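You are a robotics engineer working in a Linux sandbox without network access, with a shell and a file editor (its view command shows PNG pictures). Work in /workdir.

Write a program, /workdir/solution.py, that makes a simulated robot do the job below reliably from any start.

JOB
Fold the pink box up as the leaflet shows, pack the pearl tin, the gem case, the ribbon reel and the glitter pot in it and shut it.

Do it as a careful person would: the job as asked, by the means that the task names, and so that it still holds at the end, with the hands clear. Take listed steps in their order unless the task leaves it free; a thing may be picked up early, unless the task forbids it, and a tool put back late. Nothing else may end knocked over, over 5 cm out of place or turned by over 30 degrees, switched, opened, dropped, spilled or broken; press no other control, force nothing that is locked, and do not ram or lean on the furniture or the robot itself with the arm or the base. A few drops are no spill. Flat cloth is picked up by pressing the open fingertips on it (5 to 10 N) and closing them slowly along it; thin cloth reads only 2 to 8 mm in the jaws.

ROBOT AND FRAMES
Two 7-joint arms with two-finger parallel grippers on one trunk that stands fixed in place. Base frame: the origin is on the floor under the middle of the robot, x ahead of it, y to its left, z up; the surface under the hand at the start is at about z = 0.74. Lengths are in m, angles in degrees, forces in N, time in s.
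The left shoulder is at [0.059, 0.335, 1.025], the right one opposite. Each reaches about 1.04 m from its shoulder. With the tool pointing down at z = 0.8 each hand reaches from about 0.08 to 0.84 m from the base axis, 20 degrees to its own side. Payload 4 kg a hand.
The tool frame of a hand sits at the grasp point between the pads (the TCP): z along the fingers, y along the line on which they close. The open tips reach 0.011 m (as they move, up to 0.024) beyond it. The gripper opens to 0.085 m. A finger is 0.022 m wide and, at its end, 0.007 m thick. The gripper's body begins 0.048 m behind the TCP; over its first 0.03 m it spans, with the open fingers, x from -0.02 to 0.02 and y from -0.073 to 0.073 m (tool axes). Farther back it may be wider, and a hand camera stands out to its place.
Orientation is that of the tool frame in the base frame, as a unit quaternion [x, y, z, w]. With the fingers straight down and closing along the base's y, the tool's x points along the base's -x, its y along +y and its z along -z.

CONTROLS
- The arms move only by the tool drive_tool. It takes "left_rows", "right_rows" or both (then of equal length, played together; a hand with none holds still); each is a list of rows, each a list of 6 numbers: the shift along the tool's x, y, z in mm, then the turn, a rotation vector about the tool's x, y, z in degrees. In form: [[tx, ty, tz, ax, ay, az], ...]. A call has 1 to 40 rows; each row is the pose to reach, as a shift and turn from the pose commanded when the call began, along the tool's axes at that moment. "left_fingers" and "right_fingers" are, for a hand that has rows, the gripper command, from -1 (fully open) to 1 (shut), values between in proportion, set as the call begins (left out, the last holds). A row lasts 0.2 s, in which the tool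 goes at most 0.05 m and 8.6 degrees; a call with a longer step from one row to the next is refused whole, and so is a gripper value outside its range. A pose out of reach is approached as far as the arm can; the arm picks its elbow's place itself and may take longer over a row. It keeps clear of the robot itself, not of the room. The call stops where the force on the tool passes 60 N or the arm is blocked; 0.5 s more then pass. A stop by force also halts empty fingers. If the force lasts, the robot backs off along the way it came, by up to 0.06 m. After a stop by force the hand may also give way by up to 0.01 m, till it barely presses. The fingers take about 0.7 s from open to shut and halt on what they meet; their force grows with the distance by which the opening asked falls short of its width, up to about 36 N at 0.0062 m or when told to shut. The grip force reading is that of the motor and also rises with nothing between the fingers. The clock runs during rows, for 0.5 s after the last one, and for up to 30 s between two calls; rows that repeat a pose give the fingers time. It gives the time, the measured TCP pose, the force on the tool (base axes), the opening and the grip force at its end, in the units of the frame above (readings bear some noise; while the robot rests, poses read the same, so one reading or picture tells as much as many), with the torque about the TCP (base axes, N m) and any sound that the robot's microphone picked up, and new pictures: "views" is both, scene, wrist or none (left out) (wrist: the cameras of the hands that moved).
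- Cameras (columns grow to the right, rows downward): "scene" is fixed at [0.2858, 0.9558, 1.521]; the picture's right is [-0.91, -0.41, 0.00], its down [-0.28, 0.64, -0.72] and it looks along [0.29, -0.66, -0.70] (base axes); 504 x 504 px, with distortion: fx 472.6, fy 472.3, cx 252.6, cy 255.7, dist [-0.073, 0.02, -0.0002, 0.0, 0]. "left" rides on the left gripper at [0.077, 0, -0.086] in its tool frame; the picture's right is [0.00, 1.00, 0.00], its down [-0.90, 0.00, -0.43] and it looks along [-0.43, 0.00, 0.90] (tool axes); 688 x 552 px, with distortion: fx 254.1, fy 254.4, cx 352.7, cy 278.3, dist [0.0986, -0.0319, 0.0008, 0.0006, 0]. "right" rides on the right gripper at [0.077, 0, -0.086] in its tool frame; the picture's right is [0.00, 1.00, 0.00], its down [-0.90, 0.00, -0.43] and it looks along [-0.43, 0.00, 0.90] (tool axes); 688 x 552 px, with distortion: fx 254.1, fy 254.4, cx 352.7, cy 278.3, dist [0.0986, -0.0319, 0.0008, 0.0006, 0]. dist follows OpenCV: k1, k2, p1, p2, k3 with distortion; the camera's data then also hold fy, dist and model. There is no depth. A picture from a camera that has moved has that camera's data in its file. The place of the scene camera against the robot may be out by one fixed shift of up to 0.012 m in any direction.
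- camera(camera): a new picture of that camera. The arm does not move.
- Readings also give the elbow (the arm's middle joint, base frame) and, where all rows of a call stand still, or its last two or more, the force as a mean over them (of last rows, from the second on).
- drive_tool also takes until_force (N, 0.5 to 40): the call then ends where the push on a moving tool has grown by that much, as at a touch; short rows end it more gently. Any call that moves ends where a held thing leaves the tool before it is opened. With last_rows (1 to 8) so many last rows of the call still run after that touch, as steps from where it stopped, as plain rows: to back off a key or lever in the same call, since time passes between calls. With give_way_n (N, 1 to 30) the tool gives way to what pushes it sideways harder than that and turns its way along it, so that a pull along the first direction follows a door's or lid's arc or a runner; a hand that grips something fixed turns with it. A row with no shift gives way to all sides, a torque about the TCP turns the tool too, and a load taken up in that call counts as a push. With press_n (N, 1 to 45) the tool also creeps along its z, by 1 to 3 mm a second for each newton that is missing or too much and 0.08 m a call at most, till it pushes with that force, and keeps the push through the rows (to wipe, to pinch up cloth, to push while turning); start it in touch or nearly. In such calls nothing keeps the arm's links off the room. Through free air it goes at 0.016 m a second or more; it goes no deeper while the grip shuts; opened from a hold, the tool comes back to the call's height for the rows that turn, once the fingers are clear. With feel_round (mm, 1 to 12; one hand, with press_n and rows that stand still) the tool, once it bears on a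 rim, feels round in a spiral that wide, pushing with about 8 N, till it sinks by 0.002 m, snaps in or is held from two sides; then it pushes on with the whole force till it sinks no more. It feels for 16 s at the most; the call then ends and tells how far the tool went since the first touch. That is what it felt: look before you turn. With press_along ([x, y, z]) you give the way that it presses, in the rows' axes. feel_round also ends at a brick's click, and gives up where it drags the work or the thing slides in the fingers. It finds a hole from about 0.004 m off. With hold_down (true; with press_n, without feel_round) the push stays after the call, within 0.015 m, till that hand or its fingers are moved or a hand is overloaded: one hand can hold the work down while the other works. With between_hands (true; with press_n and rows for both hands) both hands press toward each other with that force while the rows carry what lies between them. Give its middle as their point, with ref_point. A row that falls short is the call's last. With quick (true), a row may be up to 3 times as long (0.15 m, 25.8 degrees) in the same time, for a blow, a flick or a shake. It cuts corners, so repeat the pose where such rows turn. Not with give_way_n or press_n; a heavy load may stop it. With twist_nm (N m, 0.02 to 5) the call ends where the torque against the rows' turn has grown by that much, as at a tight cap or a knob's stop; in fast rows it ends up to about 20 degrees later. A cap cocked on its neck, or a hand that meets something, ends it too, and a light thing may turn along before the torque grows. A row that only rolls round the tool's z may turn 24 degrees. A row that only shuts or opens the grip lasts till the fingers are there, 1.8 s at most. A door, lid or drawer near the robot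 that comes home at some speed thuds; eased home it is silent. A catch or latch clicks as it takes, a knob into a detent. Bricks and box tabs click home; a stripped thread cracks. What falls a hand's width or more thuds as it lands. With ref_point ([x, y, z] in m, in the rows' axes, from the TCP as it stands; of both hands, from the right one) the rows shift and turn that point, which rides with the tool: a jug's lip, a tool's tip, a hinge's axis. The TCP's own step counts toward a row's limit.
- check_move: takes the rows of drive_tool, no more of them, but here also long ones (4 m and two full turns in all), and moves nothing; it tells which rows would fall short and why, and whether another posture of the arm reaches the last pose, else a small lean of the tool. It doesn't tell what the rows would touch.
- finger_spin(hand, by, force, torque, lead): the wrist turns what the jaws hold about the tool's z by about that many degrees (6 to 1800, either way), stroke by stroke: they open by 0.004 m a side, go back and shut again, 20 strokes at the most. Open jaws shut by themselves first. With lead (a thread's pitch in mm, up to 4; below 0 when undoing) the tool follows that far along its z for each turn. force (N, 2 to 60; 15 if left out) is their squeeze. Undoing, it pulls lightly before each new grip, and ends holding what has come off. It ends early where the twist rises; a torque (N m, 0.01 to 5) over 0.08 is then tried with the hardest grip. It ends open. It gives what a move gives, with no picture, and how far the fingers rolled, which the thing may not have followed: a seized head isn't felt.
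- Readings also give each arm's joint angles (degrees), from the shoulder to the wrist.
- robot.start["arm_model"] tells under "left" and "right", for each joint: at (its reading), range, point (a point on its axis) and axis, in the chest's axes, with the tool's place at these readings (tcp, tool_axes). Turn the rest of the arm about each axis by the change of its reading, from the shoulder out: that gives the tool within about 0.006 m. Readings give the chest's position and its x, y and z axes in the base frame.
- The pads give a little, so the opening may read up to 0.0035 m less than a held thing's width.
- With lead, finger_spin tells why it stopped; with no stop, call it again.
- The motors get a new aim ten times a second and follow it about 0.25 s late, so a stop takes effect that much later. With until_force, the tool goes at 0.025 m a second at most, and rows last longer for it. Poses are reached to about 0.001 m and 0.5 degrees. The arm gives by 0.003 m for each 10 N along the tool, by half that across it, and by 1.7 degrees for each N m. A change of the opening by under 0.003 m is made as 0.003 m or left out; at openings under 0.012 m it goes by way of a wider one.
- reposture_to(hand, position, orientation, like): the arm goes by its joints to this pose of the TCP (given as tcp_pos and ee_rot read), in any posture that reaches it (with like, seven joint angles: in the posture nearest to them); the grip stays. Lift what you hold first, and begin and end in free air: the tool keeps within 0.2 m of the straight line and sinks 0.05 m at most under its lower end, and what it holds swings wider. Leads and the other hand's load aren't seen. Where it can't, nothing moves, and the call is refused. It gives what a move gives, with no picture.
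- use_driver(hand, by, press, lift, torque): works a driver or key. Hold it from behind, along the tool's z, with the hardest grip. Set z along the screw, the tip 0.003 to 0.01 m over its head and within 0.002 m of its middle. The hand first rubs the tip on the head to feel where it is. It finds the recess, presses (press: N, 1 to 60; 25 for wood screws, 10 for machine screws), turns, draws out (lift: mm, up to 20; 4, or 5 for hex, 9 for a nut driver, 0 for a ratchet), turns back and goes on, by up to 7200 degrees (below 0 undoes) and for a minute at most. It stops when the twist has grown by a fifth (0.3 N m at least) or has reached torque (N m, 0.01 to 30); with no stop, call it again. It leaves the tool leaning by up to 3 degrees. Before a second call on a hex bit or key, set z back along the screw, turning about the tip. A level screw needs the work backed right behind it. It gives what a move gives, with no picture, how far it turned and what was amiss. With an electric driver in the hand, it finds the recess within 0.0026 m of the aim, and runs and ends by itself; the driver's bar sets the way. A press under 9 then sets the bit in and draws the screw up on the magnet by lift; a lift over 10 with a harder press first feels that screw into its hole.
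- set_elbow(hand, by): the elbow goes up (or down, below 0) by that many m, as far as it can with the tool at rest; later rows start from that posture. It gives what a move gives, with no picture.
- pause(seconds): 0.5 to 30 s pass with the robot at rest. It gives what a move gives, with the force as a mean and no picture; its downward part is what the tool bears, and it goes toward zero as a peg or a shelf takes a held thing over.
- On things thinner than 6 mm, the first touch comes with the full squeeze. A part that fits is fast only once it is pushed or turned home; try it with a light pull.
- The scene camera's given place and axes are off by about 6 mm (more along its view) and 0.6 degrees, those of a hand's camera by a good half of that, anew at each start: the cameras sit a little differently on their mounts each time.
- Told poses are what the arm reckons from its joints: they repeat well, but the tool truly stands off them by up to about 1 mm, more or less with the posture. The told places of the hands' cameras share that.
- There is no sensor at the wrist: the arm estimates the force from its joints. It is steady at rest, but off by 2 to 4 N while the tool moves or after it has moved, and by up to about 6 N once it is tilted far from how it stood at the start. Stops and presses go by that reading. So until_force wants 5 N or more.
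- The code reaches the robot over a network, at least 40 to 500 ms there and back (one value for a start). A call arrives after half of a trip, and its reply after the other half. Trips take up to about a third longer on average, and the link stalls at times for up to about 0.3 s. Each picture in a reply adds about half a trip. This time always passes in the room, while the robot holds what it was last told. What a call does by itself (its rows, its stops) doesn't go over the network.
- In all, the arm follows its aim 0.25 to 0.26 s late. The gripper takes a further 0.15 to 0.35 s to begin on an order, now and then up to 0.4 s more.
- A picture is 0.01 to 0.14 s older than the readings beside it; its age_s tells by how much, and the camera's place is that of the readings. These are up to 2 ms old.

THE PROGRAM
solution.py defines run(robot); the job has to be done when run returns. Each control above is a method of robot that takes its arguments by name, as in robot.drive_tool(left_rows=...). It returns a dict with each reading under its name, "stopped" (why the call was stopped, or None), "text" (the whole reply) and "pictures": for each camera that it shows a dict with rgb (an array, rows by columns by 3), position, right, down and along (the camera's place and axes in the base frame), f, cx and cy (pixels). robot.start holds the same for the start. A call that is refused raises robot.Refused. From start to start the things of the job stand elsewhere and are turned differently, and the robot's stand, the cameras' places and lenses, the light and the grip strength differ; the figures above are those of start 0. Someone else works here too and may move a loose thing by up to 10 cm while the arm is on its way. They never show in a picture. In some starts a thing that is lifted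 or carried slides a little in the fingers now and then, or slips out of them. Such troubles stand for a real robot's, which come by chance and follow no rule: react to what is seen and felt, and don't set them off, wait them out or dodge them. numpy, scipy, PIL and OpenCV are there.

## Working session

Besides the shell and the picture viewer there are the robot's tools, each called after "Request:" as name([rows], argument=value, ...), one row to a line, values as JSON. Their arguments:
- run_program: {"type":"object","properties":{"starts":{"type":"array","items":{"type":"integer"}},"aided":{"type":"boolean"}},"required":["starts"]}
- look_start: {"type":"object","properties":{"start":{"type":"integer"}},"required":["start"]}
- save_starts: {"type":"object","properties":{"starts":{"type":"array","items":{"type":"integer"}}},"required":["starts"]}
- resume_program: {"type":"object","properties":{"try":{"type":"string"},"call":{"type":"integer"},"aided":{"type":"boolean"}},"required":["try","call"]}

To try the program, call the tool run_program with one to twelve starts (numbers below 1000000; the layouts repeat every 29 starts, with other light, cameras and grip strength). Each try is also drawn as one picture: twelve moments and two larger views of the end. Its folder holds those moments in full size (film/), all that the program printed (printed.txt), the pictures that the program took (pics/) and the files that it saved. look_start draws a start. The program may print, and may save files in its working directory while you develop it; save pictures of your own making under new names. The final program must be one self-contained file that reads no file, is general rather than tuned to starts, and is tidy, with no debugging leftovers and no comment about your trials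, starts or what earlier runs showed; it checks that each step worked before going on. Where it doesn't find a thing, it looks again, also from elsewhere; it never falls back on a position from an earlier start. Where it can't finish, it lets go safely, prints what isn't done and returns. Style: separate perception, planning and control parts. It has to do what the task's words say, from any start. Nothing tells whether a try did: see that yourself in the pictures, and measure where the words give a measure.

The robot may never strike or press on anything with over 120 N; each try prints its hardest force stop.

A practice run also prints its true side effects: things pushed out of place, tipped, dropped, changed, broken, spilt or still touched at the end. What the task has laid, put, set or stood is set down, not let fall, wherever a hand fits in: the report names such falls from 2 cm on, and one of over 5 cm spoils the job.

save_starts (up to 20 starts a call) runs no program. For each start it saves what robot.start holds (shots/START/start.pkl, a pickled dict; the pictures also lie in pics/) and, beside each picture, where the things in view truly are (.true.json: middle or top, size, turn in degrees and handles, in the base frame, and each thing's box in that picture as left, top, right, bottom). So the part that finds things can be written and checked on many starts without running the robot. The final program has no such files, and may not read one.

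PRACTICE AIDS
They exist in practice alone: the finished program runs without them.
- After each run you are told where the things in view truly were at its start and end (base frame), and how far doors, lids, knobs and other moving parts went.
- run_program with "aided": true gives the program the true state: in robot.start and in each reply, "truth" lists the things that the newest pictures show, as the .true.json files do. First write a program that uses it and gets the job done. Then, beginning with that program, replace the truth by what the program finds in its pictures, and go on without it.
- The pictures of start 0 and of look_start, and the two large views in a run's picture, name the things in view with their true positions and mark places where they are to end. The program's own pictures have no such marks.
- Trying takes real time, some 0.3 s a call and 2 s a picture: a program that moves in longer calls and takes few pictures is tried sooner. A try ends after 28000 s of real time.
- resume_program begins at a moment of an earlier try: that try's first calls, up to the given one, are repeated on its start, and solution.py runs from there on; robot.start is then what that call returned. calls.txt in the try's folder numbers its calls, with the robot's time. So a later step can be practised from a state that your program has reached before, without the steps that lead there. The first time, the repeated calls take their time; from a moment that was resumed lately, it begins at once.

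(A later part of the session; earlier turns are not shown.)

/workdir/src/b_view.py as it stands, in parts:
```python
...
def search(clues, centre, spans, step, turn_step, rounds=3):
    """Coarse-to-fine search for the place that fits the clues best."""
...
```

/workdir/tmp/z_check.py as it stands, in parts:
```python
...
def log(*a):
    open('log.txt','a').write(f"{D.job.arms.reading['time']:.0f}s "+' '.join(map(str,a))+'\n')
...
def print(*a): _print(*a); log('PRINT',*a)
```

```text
truly, at the start (base frame, m): pink box middle [0.532, 0.23, 0.741], turned -106.0 degrees; pearl tin middle [0.458, -0.029, 0.754], turned -80.0 degrees; pink box inside top [0.534, 0.229, 0.743], turned -106.0 degrees; gem case middle [0.472, -0.112, 0.754], turned -80.0 degrees; ribbon reel middle [0.375, -0.043, 0.754], turned -80.0 degrees; glitter pot middle [0.389, -0.126, 0.754], turned -80.0 degrees; pink box front wall middle [0.44, 0.256, 0.741], turned to -0.0 degrees (shut 90.0, open 0.0); pink box wall top middle [0.414, 0.264, 0.741], turned to -0.0 degrees (shut 90.0, open 0.0); supplies tray middle [0.424, -0.077, 0.745], turned -80.0 degrees; pink box inner wall middle [0.388, 0.271, 0.741], turned to 0.0 degrees (shut 90.0, open 0.0); pink box left front ear middle [0.469, 0.363, 0.741], turned to -0.0 degrees (shut 90.0, open 0.0); pink box left side middle [0.563, 0.336, 0.741], turned to 0.0 degrees (shut 90.0, open 0.0); pink box right front ear middle [0.408, 0.151, 0.741], turned to -0.0 degrees (shut 90.0, open 0.0); pink box right side middle [0.501, 0.123, 0.741], turned to 0.0 degrees (shut 90.0, open 0.0); pink box back wall middle [0.624, 0.203, 0.741], turned to -0.0 degrees (shut 90.0, open 0.0); pink box left back ear middle [0.654, 0.309, 0.741],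 turned to 0.0 degrees (shut 90.0, open 0.0)
truly, at the end (base frame, m): pink box right lid wing middle [0.426, 0.087, 0.77], turned to 100.8 degrees (shut 90.0, open 0.0); pink box left lid wing middle [0.412, 0.243, 0.77], turned to 101.0 degrees (shut 90.0, open 0.0); pink box right side middle [0.422, 0.078, 0.766], turned to 89.4 degrees (shut 90.0, open 0.0); pink box left side middle [0.407, 0.251, 0.766], turned to 89.4 degrees (shut 90.0, open 0.0); pink box lid middle [0.421, 0.165, 0.788], turned to 93.6 degrees (shut 90.0, open 0.0); pink box back wall middle [0.487, 0.171, 0.766], turned to 87.5 degrees (shut 90.0, open 0.0); pink box wall top middle [0.346, 0.159, 0.79], turned to 82.1 degrees (shut 90.0, open 0.0); pink box lid flap middle [0.354, 0.159, 0.767], turned to 86.1 degrees (shut 90.0, open 0.0); pink box inner wall middle [0.35, 0.159, 0.767], turned to 96.9 degrees (shut 90.0, open 0.0); pink box front wall middle [0.343, 0.158, 0.766], turned to 89.4 degrees (shut 90.0, open 0.0); supplies tray middle [0.424, -0.077, 0.745], turned -80.0 degrees
truly, parts that move: pink box front wall turns from 90 (shut) to 0 (open) degrees: -0 at the start, -0 to 91.4 on the way, 89.4 at the end; pink box wall top turns from 90 (shut) to 0 (open) degrees: -0 at the start, -0.5 to 82.9 on the way, 82.1 at the end; pink box inner wall turns from 90 (shut) to 0 (open) degrees: 0 at the start, -1 to 130.1 on the way, 96.9 at the end; pink box left front ear turns from 90 (shut) to 0 (open) degrees: -0 at the start, -27.1 to 141.4 on the way, 89.6 at the end; pink box left side turns from 90 (shut) to 0 (open) degrees: 0 at the start, 0 to 145.8 on the way, 89.4 at the end; pink box right front ear turns from 90 (shut) to 0 (open) degrees: -0 at the start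, -24.1 to 150.6 on the way, 89.6 at the end; pink box right side turns from 90 (shut) to 0 (open) degrees: 0 at the start, 0 to 144.7 on the way, 89.4 at the end; pink box back wall turns from 90 (shut) to 0 (open) degrees: -0 at the start, -0.7 to 90.9 on the way, 87.5 at the end

start 146: the program ran to its end; ended at 895 s after 442 calls; force stops 0; side effects: none; picture: runs/073_start146/film.png
truly, at the start (base frame, m): pink box middle [0.53, 0.141, 0.741], turned -12.0 degrees; pearl tin middle [0.534, -0.214, 0.754], turned 71.0 degrees; pink box inside top [0.53, 0.142, 0.743], turned -12.0 degrees; gem case middle [0.561, -0.134, 0.754], turned 71.0 degrees; ribbon reel middle [0.613, -0.241, 0.754], turned 71.0 degrees; glitter pot middle [0.64, -0.162, 0.754], turned 71.0 degrees; pink box front wall middle [0.509, 0.047, 0.741], turned to -0.0 degrees (shut 90.0, open 0.0); pink box wall top middle [0.503, 0.02, 0.741], turned to -0.0 degrees (shut 90.0, open 0.0); pink box right side middle [0.638, 0.117, 0.741], turned to 0.0 degrees (shut 90.0, open 0.0); pink box back wall middle [0.55, 0.234, 0.741], turned to -0.0 degrees (shut 90.0, open 0.0); pink box left side middle [0.422, 0.164, 0.741], turned to 0.0 degrees (shut 90.0, open 0.0); pink box inner wall middle [0.498, -0.006, 0.741], turned to 0.0 degrees (shut 90.0, open 0.0); pink box right front ear middle [0.617, 0.022, 0.741], turned to -0.0 degrees (shut 90.0, open 0.0); pink box left front ear middle [0.401, 0.069, 0.741], turned to -0.0 degrees (shut 90.0, open 0.0); pink box right back ear middle [0.658, 0.21, 0.741], turned to 0.0 degrees (shut 90.0, open 0.0); pink box left back ear middle [0.442, 0.257, 0.741], turned to 0.0 degrees (shut 90.0, open 0.0)
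truly, at the end (base frame, m): pink box middle [0.454, 0.148, 0.741], turned -60.0 degrees; pink box right lid wing middle [0.496, 0.082, 0.77], turned to 100.5 degrees (shut 90.0, open 0.0); pink box right side middle [0.496, 0.073, 0.766], turned to 89.7 degrees (shut 90.0, open 0.0); pink box lid middle [0.46, 0.152, 0.788], turned to 93.8 degrees (shut 90.0, open 0.0); pink box left back ear middle [0.483, 0.234, 0.766], turned to 90.2 degrees (shut 90.0, open 0.0); pink box wall top middle [0.394, 0.114, 0.79], turned to 87.2 degrees (shut 90.0, open 0.0); pink box left lid wing middle [0.419, 0.219, 0.77], turned to 100.9 degrees (shut 90.0, open 0.0); pink box back wall middle [0.517, 0.184, 0.766], turned to 87.6 degrees (shut 90.0, open 0.0); pink box left side middle [0.411, 0.224, 0.766], turned to 89.5 degrees (shut 90.0, open 0.0); pink box lid flap middle [0.401, 0.118, 0.767], turned to 85.8 degrees (shut 90.0, open 0.0); pink box inner wall middle [0.397, 0.116, 0.766], turned to 92.0 degrees (shut 90.0, open 0.0); pink box front wall middle [0.391, 0.113, 0.766], turned to 89.4 degrees (shut 90.0, open 0.0); supplies tray middle [0.587, -0.188, 0.745], turned 71.0 degrees; box leaflet middle [0.82, 0.521, 0.873], turned -94.0 degrees
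truly, parts that move: pink box front wall turns from 90 (shut) to 0 (open) degrees: -0 at the start, -0 to 90.7 on the way, 89.4 at the end; pink box wall top turns from 90 (shut) to 0 (open) degrees: -0 at the start, -0.2 to 89.2 on the way, 87.2 at the end; pink box right side turns from 90 (shut) to 0 (open) degrees: 0 at the start, 0 to 142.2 on the way, 89.7 at the end; pink box back wall turns from 90 (shut) to 0 (open) degrees: -0 at the start, -0.7 to 90.9 on the way, 87.6 at the end; pink box left side turns from 90 (shut) to 0 (open) degrees: 0 at the start, 0 to 145.7 on the way, 89.5 at the end; pink box inner wall turns from 90 (shut) to 0 (open) degrees: 0 at the start, -0.4 to 133.5 on the way, 92 at the end; pink box right front ear turns from 90 (shut) to 0 (open) degrees: -0 at the start, -17.2 to 148.9 on the way, 89.6 at the end; pink box left front ear turns from 90 (shut) to 0 (open) degrees: -0 at the start, -26.8 to 148 on the way, 89.6 at the end

start 161: the program ran to its end; ended at 1128 s after 479 calls; force stops 1, the hardest at 60 N; side effects: none; picture: runs/073_start161/film.png
truly, at the start (base frame, m): pink box middle [0.494, 0.212, 0.741], turned 30.0 degrees; pearl tin middle [0.41, -0.104, 0.754], turned 10.0 degrees; pink box inside top [0.493, 0.214, 0.743], turned 30.0 degrees; gem case middle [0.493, -0.09, 0.754], turned 10.0 degrees; ribbon reel middle [0.424, -0.187, 0.754], turned 10.0 degrees; glitter pot middle [0.507, -0.173, 0.754], turned 10.0 degrees; pink box front wall middle [0.542, 0.129, 0.741], turned to -0.0 degrees (shut 90.0, open 0.0); pink box wall top middle [0.555, 0.106, 0.741], turned to -0.0 degrees (shut 90.0, open 0.0); pink box right side middle [0.59, 0.268, 0.741],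 turned to 0.0 degrees (shut 90.0, open 0.0); pink box left side middle [0.398, 0.157, 0.741], turned to 0.0 degrees (shut 90.0, open 0.0); pink box inner wall middle [0.569, 0.082, 0.741], turned to 0.0 degrees (shut 90.0, open 0.0); pink box back wall middle [0.446, 0.295, 0.741], turned to -0.0 degrees (shut 90.0, open 0.0); pink box right front ear middle [0.638, 0.183, 0.741], turned to -0.0 degrees (shut 90.0, open 0.0); pink box left front ear middle [0.447, 0.073, 0.741], turned to -0.0 degrees (shut 90.0, open 0.0); pink box right back ear middle [0.542, 0.35, 0.741], turned to 0.0 degrees (shut 90.0, open 0.0); pink box left back ear middle [0.351, 0.24, 0.741], turned to 0.0 degrees (shut 90.0, open 0.0)
truly, at the end (base frame, m): pink box left lid wing middle [0.402, 0.231, 0.771], turned to 100.3 degrees (shut 90.0, open 0.0); pink box right lid wing middle [0.412, 0.074, 0.771], turned to 100.3 degrees (shut 90.0, open 0.0); pink box left side middle [0.397, 0.239, 0.766], turned to 89.4 degrees (shut 90.0, open 0.0); pink box lid middle [0.409, 0.153, 0.788], turned to 93.4 degrees (shut 90.0, open 0.0); pink box right side middle [0.408, 0.066, 0.766], turned to 89.4 degrees (shut 90.0, open 0.0); pink box back wall middle [0.475, 0.157, 0.766], turned to 87.5 degrees (shut 90.0, open 0.0); pink box wall top middle [0.334, 0.148, 0.79], turned to 85.5 degrees (shut 90.0, open 0.0); pink box lid flap middle [0.342, 0.148, 0.768], turned to 86.2 degrees (shut 90.0, open 0.0); pink box inner wall middle [0.338, 0.148, 0.766], turned to 93.7 degrees (shut 90.0, open 0.0); pink box front wall middle [0.331, 0.148, 0.766], turned to 89.4 degrees (shut 90.0, open 0.0); supplies tray middle [0.459, -0.138, 0.745], turned 10.0 degrees
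truly, parts that move: pink box front wall turns from 90 (shut) to 0 (open) degrees: -0 at the start, -0 to 90.7 on the way, 89.4 at the end; pink box wall top turns from 90 (shut) to 0 (open) degrees: -0 at the start, -0 to 86.9 on the way, 85.5 at the end; pink box right side turns from 90 (shut) to 0 (open) degrees: 0 at the start, 0 to 145.2 on the way, 89.4 at the end; pink box left side turns from 90 (shut) to 0 (open) degrees: 0 at the start, 0 to 143.1 on the way, 89.4 at the end; pink box inner wall turns from 90 (shut) to 0 (open) degrees: 0 at the start, 0 to 125.9 on the way, 93.7 at the end; pink box back wall turns from 90 (shut) to 0 (open) degrees: -0 at the start, -0.7 to 90.9 on the way, 87.5 at the end; pink box right front ear turns from 90 (shut) to 0 (open) degrees: -0 at the start, -25.4 to 150.3 on the way, 89.6 at the end; pink box left front ear turns from 90 (shut) to 0 (open) degrees: -0 at the start, -19.7 to 145.8 on the way, 89.6 at the end
fold up the left side: stopped in row 4 (left hand): the force on the tool passed its limit at 60 N (the readings are from after the stop)
crease the inner wall: the right fingers stand at 0 mm and do not hold what they should
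```

```bash
cd /workdir; cat > tmp/ev.py <<'EOF'
import sys,glob,re
for d in sorted(glob.glob(f'/workdir/runs/{sys.argv[1]}_*')):
    L=open(d+'/log.txt').read().splitlines(); out=[]; prev=None
    for l in L:
        m=re.search(r'look \[(.*?)\] err .*?q([\d.]+) ?(.*)',l)
        if m:
            keys=re.findall(r'([A-Z]+) (-?\d+)/',m[3]); k=tuple(a for a,_ in keys)
            if k and prev and k==prev[0]: out.append('AGAIN '+prev[1]+' -> '+' '.join(a+b for a,b in keys))
            if float(m[2])<0.5: out.append('LOWQ '+l[:90])
            if k: prev=(k,l.split()[0]+' ['+' '.join(m[1].split())+'] '+' '.join(a+b for a,b in keys))
        elif re.search('PRINT|REACH|moved|STOP',l) and 'held thing' not in l: out.append(l[:150])
    el=[int(re.search(r'ELBOW \w+ \[ *\S+ +(-?\d+)',l)[1]) for l in L if 'ELBOW' in l]
    tray=re.search(r'tray \[ *\S+ +(-?\d+)',L[[i for i,l in enumerate(L) if 'survey' in l][0]])[1]
    last=[l for l in L if 'supplies' in l][-1].split('supplies')[1] if any('supplies' in l for l in L) else ''
    print(d.split('start')[-1],'elbow',min(el,default=0),'tray',tray,re.sub(r' +',' ',last))
    for o in out: print('    ',o)
EOF
python3 tmp/ev.py 073
```

```text
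146 elbow -455 tray -190  pea[29 31] gem[ 27 -38] rib[-26 32] gli[-30 -37]
147 elbow 0 tray -82  pea[27 32] gem[ 28 -35] rib[-29 32] gli[-30 -37]
148 elbow -624 tray -246  pea[30 29] gem[ 24 -40] rib[-29 30] gli[-29 -38]
     688s PRINT pearl tin: something is in the fingers' way
153 elbow -449 tray -136  pea[30 31] gem[ 28 -36] rib[-26 32] gli[-31 -37]
     AGAIN 223s [427 170 -1] LFE62 -> LFE82
     AGAIN 493s [447 110 4] LBE76 -> LBE104
155 elbow 0 tray -48  pea[31 32] gem[ 27 -37] rib[-28 31] gli[-31 -37]
     AGAIN 219s [436 206 5] LFE62 -> LFE79
     811s PRINT pearl tin: the right fingers stand at 0 mm and do not hold what they should
160 elbow 0 tray -80  pea[30 31] gem[ 28 -39] rib[-29 29] gli[-31 -38]
     AGAIN 406s [437 157 4] LBE76 -> LBE102
161 elbow 0 tray -138  pea[28 33] gem[ 25 -38] rib[-27 32] gli[-31 -38]
     84s STOP drive_tool stopped in row 4 (left hand): the force on the tool passed its limit at 60 N (the readings are from after the 
     84s PRINT fold up the left side: stopped in row 4 (left hand): the force on the tool passed its limit at 60 N (the readings are from after the stop)
     AGAIN 106s [504 215 119] LS-1 LFE0 LBE0 -> LS84 LFE21 LBE-2
     408s PRINT crease the inner wall: the right fingers stand at 0 mm and do not hold what they should
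     AGAIN 425s [455 144 2] FW1 IW0 -> FW22 IW49
163 elbow 0 tray -18  pea[26 33] gem[ 27 -37] rib[-31 33] gli[-32 -37]
     AGAIN 425s [453 270 10] LBE75 -> LBE103
166 elbow -479 tray -206  pea[29 31] gem[ 27 -37] rib[-29 32] gli[-31 -38]
167 elbow -509 tray -246  pea[28 28] gem[ 26 -38] rib[-29 32] gli[-31 -38]
     AGAIN 187s [511 31 -7] LFE62 -> LFE79
169 elbow -439 tray -214  pea[29 30] gem[ 27 -39] rib[-28 29] gli[-27 -39]
     AGAIN 483s [481 96 -1] LBE76 -> LBE104
170 elbow -442 tray -172  pea[29 32] gem[ 27 -37] rib[-27 31] gli[-29 -37]
     AGAIN 393s [483 92 -2] FW55 WT43 IW70 -> FW90 WT86 IW92
     AGAIN 504s [486 91 -2] LBE75 -> LBE103
     840s PRINT gem case: the right fingers stand at 0 mm and do not hold what they should
```

```bash
cd /workdir; ls; ls src tmp runs | head -250; wc -l src/*.py
```

```text
__pycache__
arm.py
build.py
cam.py
lib.py
model.py
ops.py
ops2.py
ops3.py
ops4.py
pics
runs
shots
solution.py
src
start0
summ.py
t1.py
tmp
runs:
003_start0
004_start8
005_start0
006_start0
007_start0
008_start0
009_start0
010_start0
011_start0
012_start9
013_start9
014_start9
015_start9
016_start9
017_start9
018_start9
019_start9
020_start9
021_start9
022_start9
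023_start9
024_start9
025_start9
026_start9
027_start9
028_start9
029_start9
030_start9
031_start9
032_start9
033_start9
034_start9
035_start9
036_start9
037_start9
038_start9
039_start9
040_start9
041_start9
042_start9
043_start9
044_start9
045_start9
046_start9
047_start9
048_start9
049_start9
050_start9
051_start9
052_start9
053_start9
054_start9
055_start9
056_start9
057_start16
057_start2
057_start25
057_start7
058_start9
059_start1
059_start14
059_start2
059_start25
059_start7
059_start9
060_start1
060_start14
060_start7
061_start29
061_start30
061_start32
061_start33
061_start35
061_start37
062_start30
062_start32
062_start37
062_start39
062_start40
062_start41
063_start30
064_start30
065_start71
065_start73
065_start74
065_start75
065_start76
065_start77
065_start78
065_start79
065_start80
065_start81
065_start82
065_start83
066_start75
067_start75
068_start75
069_start75
070_start118
070_start119
070_start121
070_start123
070_start125
070_start130
070_start134
070_start137
070_start140
070_start142
070_start143
070_start144
071_start142
072_start142
073_start146
073_start147
073_start148
073_start153
073_start155
073_start160
073_start161
073_start163
073_start166
073_start167
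073_start169
073_start170

src:
a_geo.py
b_view.py
c_find.py
d_track.py
e_moves.py
f_place.py
g_arms.py
h_job.py

tmp:
a.png
a1.py
a2.py
a3.py
b.png
dev.py
ev.py
layouts.pkl
mkres.py
mock.py
o1
o1.txt
o2
o2.txt
ops4_good.py
parts.py
sc.png
t_all.py
t_bw.py
t_cand.py
t_fit.py
t_glance.py
t_multi.py
t_plan.py
t_reg.py
t_scan.py
t_show.py
t_start.py
t_sup.py
t_t2.py
t_t3.py
t_terms.py
t_tex.py
t_track.py
t_tray.py
t_wall.py
t_x.py
top.png
top.py
v.png
z_aided.py
z_check.py
z_drop.py
z_p.py
z_pert.py
z_phys.py
z_pics.py
z_res.py
z_trace.py
  206 src/a_geo.py
  122 src/b_view.py
  263 src/c_find.py
   91 src/d_track.py
  312 src/e_moves.py
  215 src/f_place.py
  220 src/g_arms.py
  277 src/h_job.py
 1706 total
```

```bash
cd /workdir; cat src/a_geo.py src/b_view.py
```

```text
"""Fold a pink mailer box from its flat blank, pack four craft supplies into it and shut it.

Lengths are in mm, angles in degrees. The world frame is the robot's base frame with z counted
from the table top. A "place" is (x, y, heading) on the table. The box frame has its origin under
the middle of the box's base, X toward the lid and Y to the left. A hand's "pose" is the point
between its fingertips with the tool's axes.
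"""
import re
from collections import namedtuple
from contextlib import suppress
from functools import partial

import cv2
import numpy as np
from scipy import sparse
from scipy.optimize import least_squares
from scipy.sparse.csgraph import dijkstra
from scipy.spatial.transform import Rotation

# ==================================================================================== geometry

TABLE = np.array([0.0, 0.0, 740.0])
X, Y, Z = np.eye(3)
HANDS = ("left", "right")
OTHER = {"left": "right", "right": "left"}
SIGN = {"left": 1, "right": -1}
WORLD = np.zeros(3)


class Trouble(Exception):
    """A step did not go as planned."""


def sind(angle):
    return np.sin(np.radians(angle))


def cosd(angle):
    return np.cos(np.radians(angle))


def wrap(angle):
    return (angle + 180) % 360 - 180


def vec(*values):
    return np.array(values, float)


def unit(v):
    return v / np.maximum(np.linalg.norm(v, axis=-1, keepdims=True), 1e-9)


def dot(a, b):
    return np.sum(a * b, axis=-1)


def bearing(v):
    return np.degrees(np.arctan2(v[..., 1], v[..., 0]))


def toward(azimuth):
    return vec(cosd(azimuth), sind(azimuth), 0)


def turn(axis, angle):
    return cv2.Rodrigues(np.radians(angle) * np.asarray(axis, float))[0]


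def angle_between(a, b):
    return np.degrees(np.arccos(np.clip((np.sum(a * b) - 1) / 2, -1, 1)))


def ramp(value, low, high):
    """-1 at `low`, +1 at `high`, linear in between."""
    return np.clip(2 * (value - low) / (high - low) - 1, -1, 1)


def tool(camera, lean=0, lean_to=0):
    """Tool axes: fingers down, camera toward one azimuth, the body leaning toward another."""
    upright = np.column_stack([toward(camera), toward(camera - 90), -Z])
    return turn(toward(lean_to + 90), lean) @ upright


def to_world(place, points):
    """Points (n, 3) of a placed thing in the world; places (m, 3) give (m, n, 3)."""
    place, points = np.asarray(place, float), np.asarray(points, float)
    x, y, heading = np.moveaxis(place if place.ndim == 1 else place[:, None], -1, 0)
    c, s = cosd(heading), sind(heading)
    px, py, pz = np.moveaxis(points, -1, 0)
    return np.stack(np.broadcast_arrays(x + c * px - s * py, y + s * px + c * py, pz), -1)


def to_local(place, points):
    return (np.asarray(points, float) - [place[0], place[1], 0]) @ turn(Z, place[2])


def outline_points(outline, spacing):
    """Points along a polygon, with its inward normal there."""
    outline = np.asarray(outline, float)
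    sense = np.sign(cv2.contourArea(outline.astype(np.float32), oriented=True))
    points, inward = [], []
    for a, b in zip(outline, np.roll(outline, -1, 0)):
        count = round(np.linalg.norm(b - a) / spacing)
        points += [a + (b - a) * (i + 0.5) / count for i in range(count)]
        inward += [sense * unit(vec(a[1] - b[1], b[0] - a[0]))] * count
    return np.array(points), np.array(inward)


def half_planes(outline, count=10):
    """Rows (a, b, c) with a x + b y + c >= 0 inside the outline's convex hull."""
    hull = cv2.convexHull(np.float32(outline))[:, 0].astype(float)
    inward = unit((np.roll(hull, -1, 0) - hull) @ [[0, 1], [-1, 0]])
    return np.resize(np.c_[inward, -dot(inward, hull)], (count, 3))


def at_height(points, z):
    points = np.asarray(points, float)
    return np.concatenate([points, np.full(points.shape[:-1] + (1,), float(z))], -1)


def lattice(*axes):
    return np.stack(np.meshgrid(*axes, indexing="ij"), -1).reshape(-1, len(axes)).astype(float)


# ------------------------------------------------------------------------------ the things

CARD = 3.0
Panel = namedtuple("Panel", "parent hinge axis outline")


def blank_panels():
    """The panels of the flat blank in the box frame; a positive angle folds a panel up."""
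    def across(half):
        return np.array(half + [(x, -y) for x, y in half[::-1]], float)

    panels = {
        "base": Panel(None, None, None, across([(-71.5, 86.5), (71.5, 86.5)])),
        "front wall": Panel("base", -71.5 * X, Y, across([(-119.6, 87.3), (-71.5, 87.3)])),
        "wall top": Panel("front wall", -119.6 * X, Y, across([(-126.2, 84), (-119.6, 84)])),
        "inner wall": Panel("wall top", -126.2 * X, Y, across(
            [(-171.5, 29.5), (-174.3, 31.5), (-174.3, 63.5), (-171.5, 65.5), (-171.5, 81), (-126.2, 84)])),
        "back wall": Panel("base", 71.5 * X, -Y, across([(71.5, 87.3), (119.5, 87.3)])),
        "lid": Panel("back wall", 119.5 * X, -Y, across([(119.5, 83), (252.7, 83)])),
        "flap": Panel("lid", 252.7 * X, -Y, across([(252.7, 77), (292, 65)])),
    }
    side = [(-68.2, 86.5), (68.2, 86.5), (68.2, 135), (-68.2, 135)]
    front_ear = [(-68.2, 89.3), (-68.2, 133.3), (-106.5, 133.3), (-126.5, 123.5), (-126.5, 89.3)]
    back_ear = [(68.2, 89.3), (122.3, 89.3), (122.3, 123.5), (104, 133.3), (68.2, 133.3)]
    wing = [(126, 82), (245.5, 82), (231, 122), (170, 122), (150, 112), (139, 104), (132, 97), (127.5, 89)]
    for name, s in SIGN.items():
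        flip = vec(1, s)
        panels[f"{name} side"] = Panel("base", s * 86.5 * Y, s * X, flip * side)
        panels[f"{name} front ear"] = Panel(f"{name} side", -68.2 * X, Y, flip * front_ear)
        panels[f"{name} back ear"] = Panel(f"{name} side", 68.2 * X, -Y, flip * back_ear)
        panels[f"{name} wing"] = Panel("lid", s * 82 * Y, s * X, flip * wing)
    return panels


PANELS = blank_panels()
FRONT = ("front wall", "wall top", "inner wall")
STOPS = {"front wall": 92, "back wall": 91, "lid": 96}


def panel_frames(angles):
    """For each panel, the rotation and shift that take its flat mid-plane to its folded place."""
    frames = {"base": (np.eye(3), Z * CARD / 2)}
    for name, panel in PANELS.items():
        if panel.parent:
            axes, shift = frames[panel.parent]
            fold = turn(panel.axis, angles.get(name, 0))
            frames[name] = (axes @ fold, axes @ (panel.hinge - fold @ panel.hinge) + shift)
    return frames


def on_panel(angles, name, flat_point):
    """Where a point of the flat blank is when folded, with its panel's axes."""
    axes, shift = panel_frames(angles)[name]
    return axes @ vec(*flat_point) + shift, axes


def box_points(angles, spacing):
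    """Points along the edges of all panels."""
    return np.vstack([at_height(np.vstack([PANELS[name].outline, outline_points(PANELS[name].outline, spacing)[0]]), 0)
                      @ axes.T + shift for name, (axes, shift) in panel_frames(angles).items()])


# Size, the size of the label, the red and blue tints of the top, and the spot in the box.
Supply = namedtuple("Supply", "length width label tint slot")
SUPPLY_HEIGHT = 20.0
SUPPLIES = {
    "pearl tin": Supply(50, 50, 44, (0.04, -0.06), (29, 32)),
    "gem case": Supply(56, 40, 35, (0.17, 0.27), (27, -37)),
    "ribbon reel": Supply(50, 50, 50, (-0.11, -0.02), (-29, 32)),
    "glitter pot": Supply(42, 42, 35, (0.09, -0.35), (-31, -37)),
}
TRAY_HALF, TRAY_RIM, TRAY_FLOOR = 90.0, 10.0, 4.0

# The leaflet's easel: origin at the sheet's lower right corner, x to the back, y along the sheet.
EASEL_WIDTH, EASEL_DEPTH = 430.0, 200.0
EASEL_TOP = vec(153, 0, 265)


def fingertip_reach(opening):
    """How far the fingertips stand out beyond the TCP."""
    return np.sqrt(57.15 ** 2 - (opening / 2 - 5.7) ** 2) - 32.9


# ================================================================================== perception

class View:
    """An undistorted picture with its camera's place in the world."""

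    def __init__(self, camera, picture, opening=None, mount=None, blockers=np.zeros((0, 4))):
        self.camera, self.blockers = camera, blockers
        self.lens = np.array([[picture["f"], 0, picture["cx"]],
                              [0, picture.get("fy", picture["f"]), picture["cy"]], [0, 0, 1]])
        self.told = (np.array([picture[key] for key in ("right", "down", "along")], float),
                     1000 * np.asarray(picture["position"], float) - TABLE)
        self.remount(np.zeros(6) if mount is None else mount)
        raw = np.asarray(picture["rgb"])[..., :3]
        rows, columns = raw.shape[:2]
        u, v = cv2.initUndistortRectifyMap(self.lens, np.asarray(picture.get("dist", np.zeros(5)), float),
                                           None, self.lens, (columns, rows), cv2.CV_32FC1)
        self.rgb = cv2.remap(raw, u, v, cv2.INTER_CUBIC).astype(np.float32)
        self.open = (u > 2) & (u < columns - 3) & (v > 2) & (v < rows - 3)
        self.open[[0, -1]] = self.open[:, [0, -1]] = False
        if opening is not None:
            across, down = np.abs(u - picture["cx"]), v - picture["cy"]
            above_fingers = down < 22 + 0.2 * opening + np.clip(0.6 * (across - 25 - 1.3 * opening), 0, 110)
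            self.open &= above_fingers | ((across < opening) & (down < 170))
        self.open = self.open.astype(np.float32)
        self.table = self.table_colour()
        self.rosiness = 2.5 * self.rgb[..., 0] - 1.5 * self.rgb[..., 1]

    def table_colour(self):
        """The median of the greyest colours seen over the table."""
        points = at_height(lattice(np.arange(330, 800, 12), np.arange(-450, 550, 12)), 0)
        colours = self.sample(self.rgb, self.project(points)[None])[0][self.shows(points)]
        colours = colours[(colours[:, 0] < 240) & (colours[:, 1] > 55)]
        if len(colours) < 20:
            return vec(145, 140, 138)
        redness = colours[:, 0] / colours[:, 1]
        return np.median(colours[redness <= np.median(redness)], 0)

    def remount(self, mount):
        """Correct the told place by a shift and a turn along the camera's own axes."""
        axes, position = self.told
        self.position = position + mount[:3] @ axes
        self.axes = cv2.Rodrigues(np.radians(mount[3:]))[0].T @ axes

    def project(self, points):
        seen = (points - self.position) @ (self.lens @ self.axes).T
        return seen[..., :2] / np.maximum(seen[..., 2:], 1e-3)

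    @staticmethod
    def sample(image, pixels):
        """Interpolated values of an image at pixels (rows, columns, 2); 0 outside it."""
        return cv2.remap(image, np.clip(pixels, -9, 9999).astype(np.float32), None, cv2.INTER_LINEAR)

    def shows(self, points):
        """Which points lie in the picture, behind neither the own fingers nor a blocker (x, y, z, radius)."""
        rays, to_blockers = points - self.position, self.blockers[:, :3] - self.position
        along = np.clip(rays @ to_blockers.T / dot(rays, rays)[:, None], 0, 1)
        clear = np.linalg.norm(along[..., None] * rays[:, None] - to_blockers, axis=2) > self.blockers[:, 3]
        return clear.all(1) & (self.sample(self.open, self.project(points)[None])[0] > 0.99)

    def edge_drops(self, pixels, outward, offsets):
        """How much rosiness falls across each edge point, at each offset along its outward normal."""
        along = outward @ [[0, 1], [-1, 0]]
        centres = pixels[:, None] + offsets[:, None] * outward[:, None]
        return sum(sign * self.sample(self.rosiness, centres + (side * along - sign * outward)[:, None])
                   for sign in (1, -1) for side in (-2, 0, 2)) / 3

    def tint(self):
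        """Brightness and the red and blue tints of each pixel, all relative to the table."""
        red, green, blue = np.moveaxis((cv2.GaussianBlur(self.rgb, (0, 0), 1) + 8) / np.float32(self.table + 8), -1, 0)
        return green, np.log(red / green), np.log(blue / green)

    def evidence(self, kind):
        """A map from -1 (surely not) to 1 (surely) of a kind of surface; 0 where nothing is seen."""
        light, red, blue = self.tint()
        pink = np.minimum(ramp(red, 0.06, 0.2), ramp(self.rgb[..., 0] / self.table[0], 0.55, 0.85))
        if kind == "card":
            value = np.maximum(pink, ramp(self.rgb[..., 0], 242, 254))
        elif kind == "any card":
            value = np.maximum(np.minimum(ramp(red, 0.06, 0.2), ramp(blue, -0.12, -0.04)), ramp(self.rgb[..., 0], 242, 254))
        elif kind == "pink":
            value = pink
        elif kind == "purple":
            value = np.minimum(ramp(blue - 0.6 * red, 0.05, 0.15), ramp(red, 0.02, 0.08))
        elif kind == "dark side":
            value = ramp(np.log(light) - cv2.GaussianBlur(np.log(light), (0, 0), 7), 0.12, -0.12)
        else:
            value = ramp(light, 0.7, 0.5)
        return (value * self.open).astype(np.float32)


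def match(clues, xs, ys, headings):
    """The best of a lattice of places, with its mean evidence.

    A clue is a view, its evidence map, points of the thing and the weight of each point.
    """
    shifts = at_height(lattice(xs, ys), 0)
    score = np.zeros((len(headings), len(shifts)), np.float32)
    for view, evidence, points, weights in clues:
        camera = view.lens @ view.axes
        rows, columns = evidence.shape
        moved = ((shifts - view.position) @ camera.T).astype(np.float32).T[:, :, None]
        for i, heading in enumerate(headings):
            u, v, depth = moved + (camera @ turn(Z, heading) @ points.T).astype(np.float32)[:, None]
            depth = np.maximum(depth, 1)
            u, v = np.clip(u / depth + 0.5, 0, columns - 1), np.clip(v / depth + 0.5, 0, rows - 1)
            score[i] += evidence.ravel()[v.astype(np.int32) * columns + u.astype(np.int32)] @ weights.astype(np.float32)
    i, j = np.unravel_index(np.argmax(score), score.shape)
    return vec(*shifts[j, :2], headings[i]), score[i, j] / max(sum(np.abs(clue[3]).sum() for clue in clues), 1e-9)


def search(clues, centre, spans, step, turn_step, rounds=3):
    """Coarse-to-fine search for the place that fits the clues best."""
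    def around(middle, span, spacing):
        return middle + spacing * np.arange(-np.ceil(span / spacing), np.ceil(span / spacing) + 1)

    steps = vec(step, step, turn_step)
    for _ in range(rounds):
        centre, score = match(clues, *map(around, centre, spans, steps))
        spans, steps = 1.5 * steps * (np.asarray(spans) > 0), steps / 2.5
    return vec(centre[0], centre[1], wrap(centre[2])), score
```

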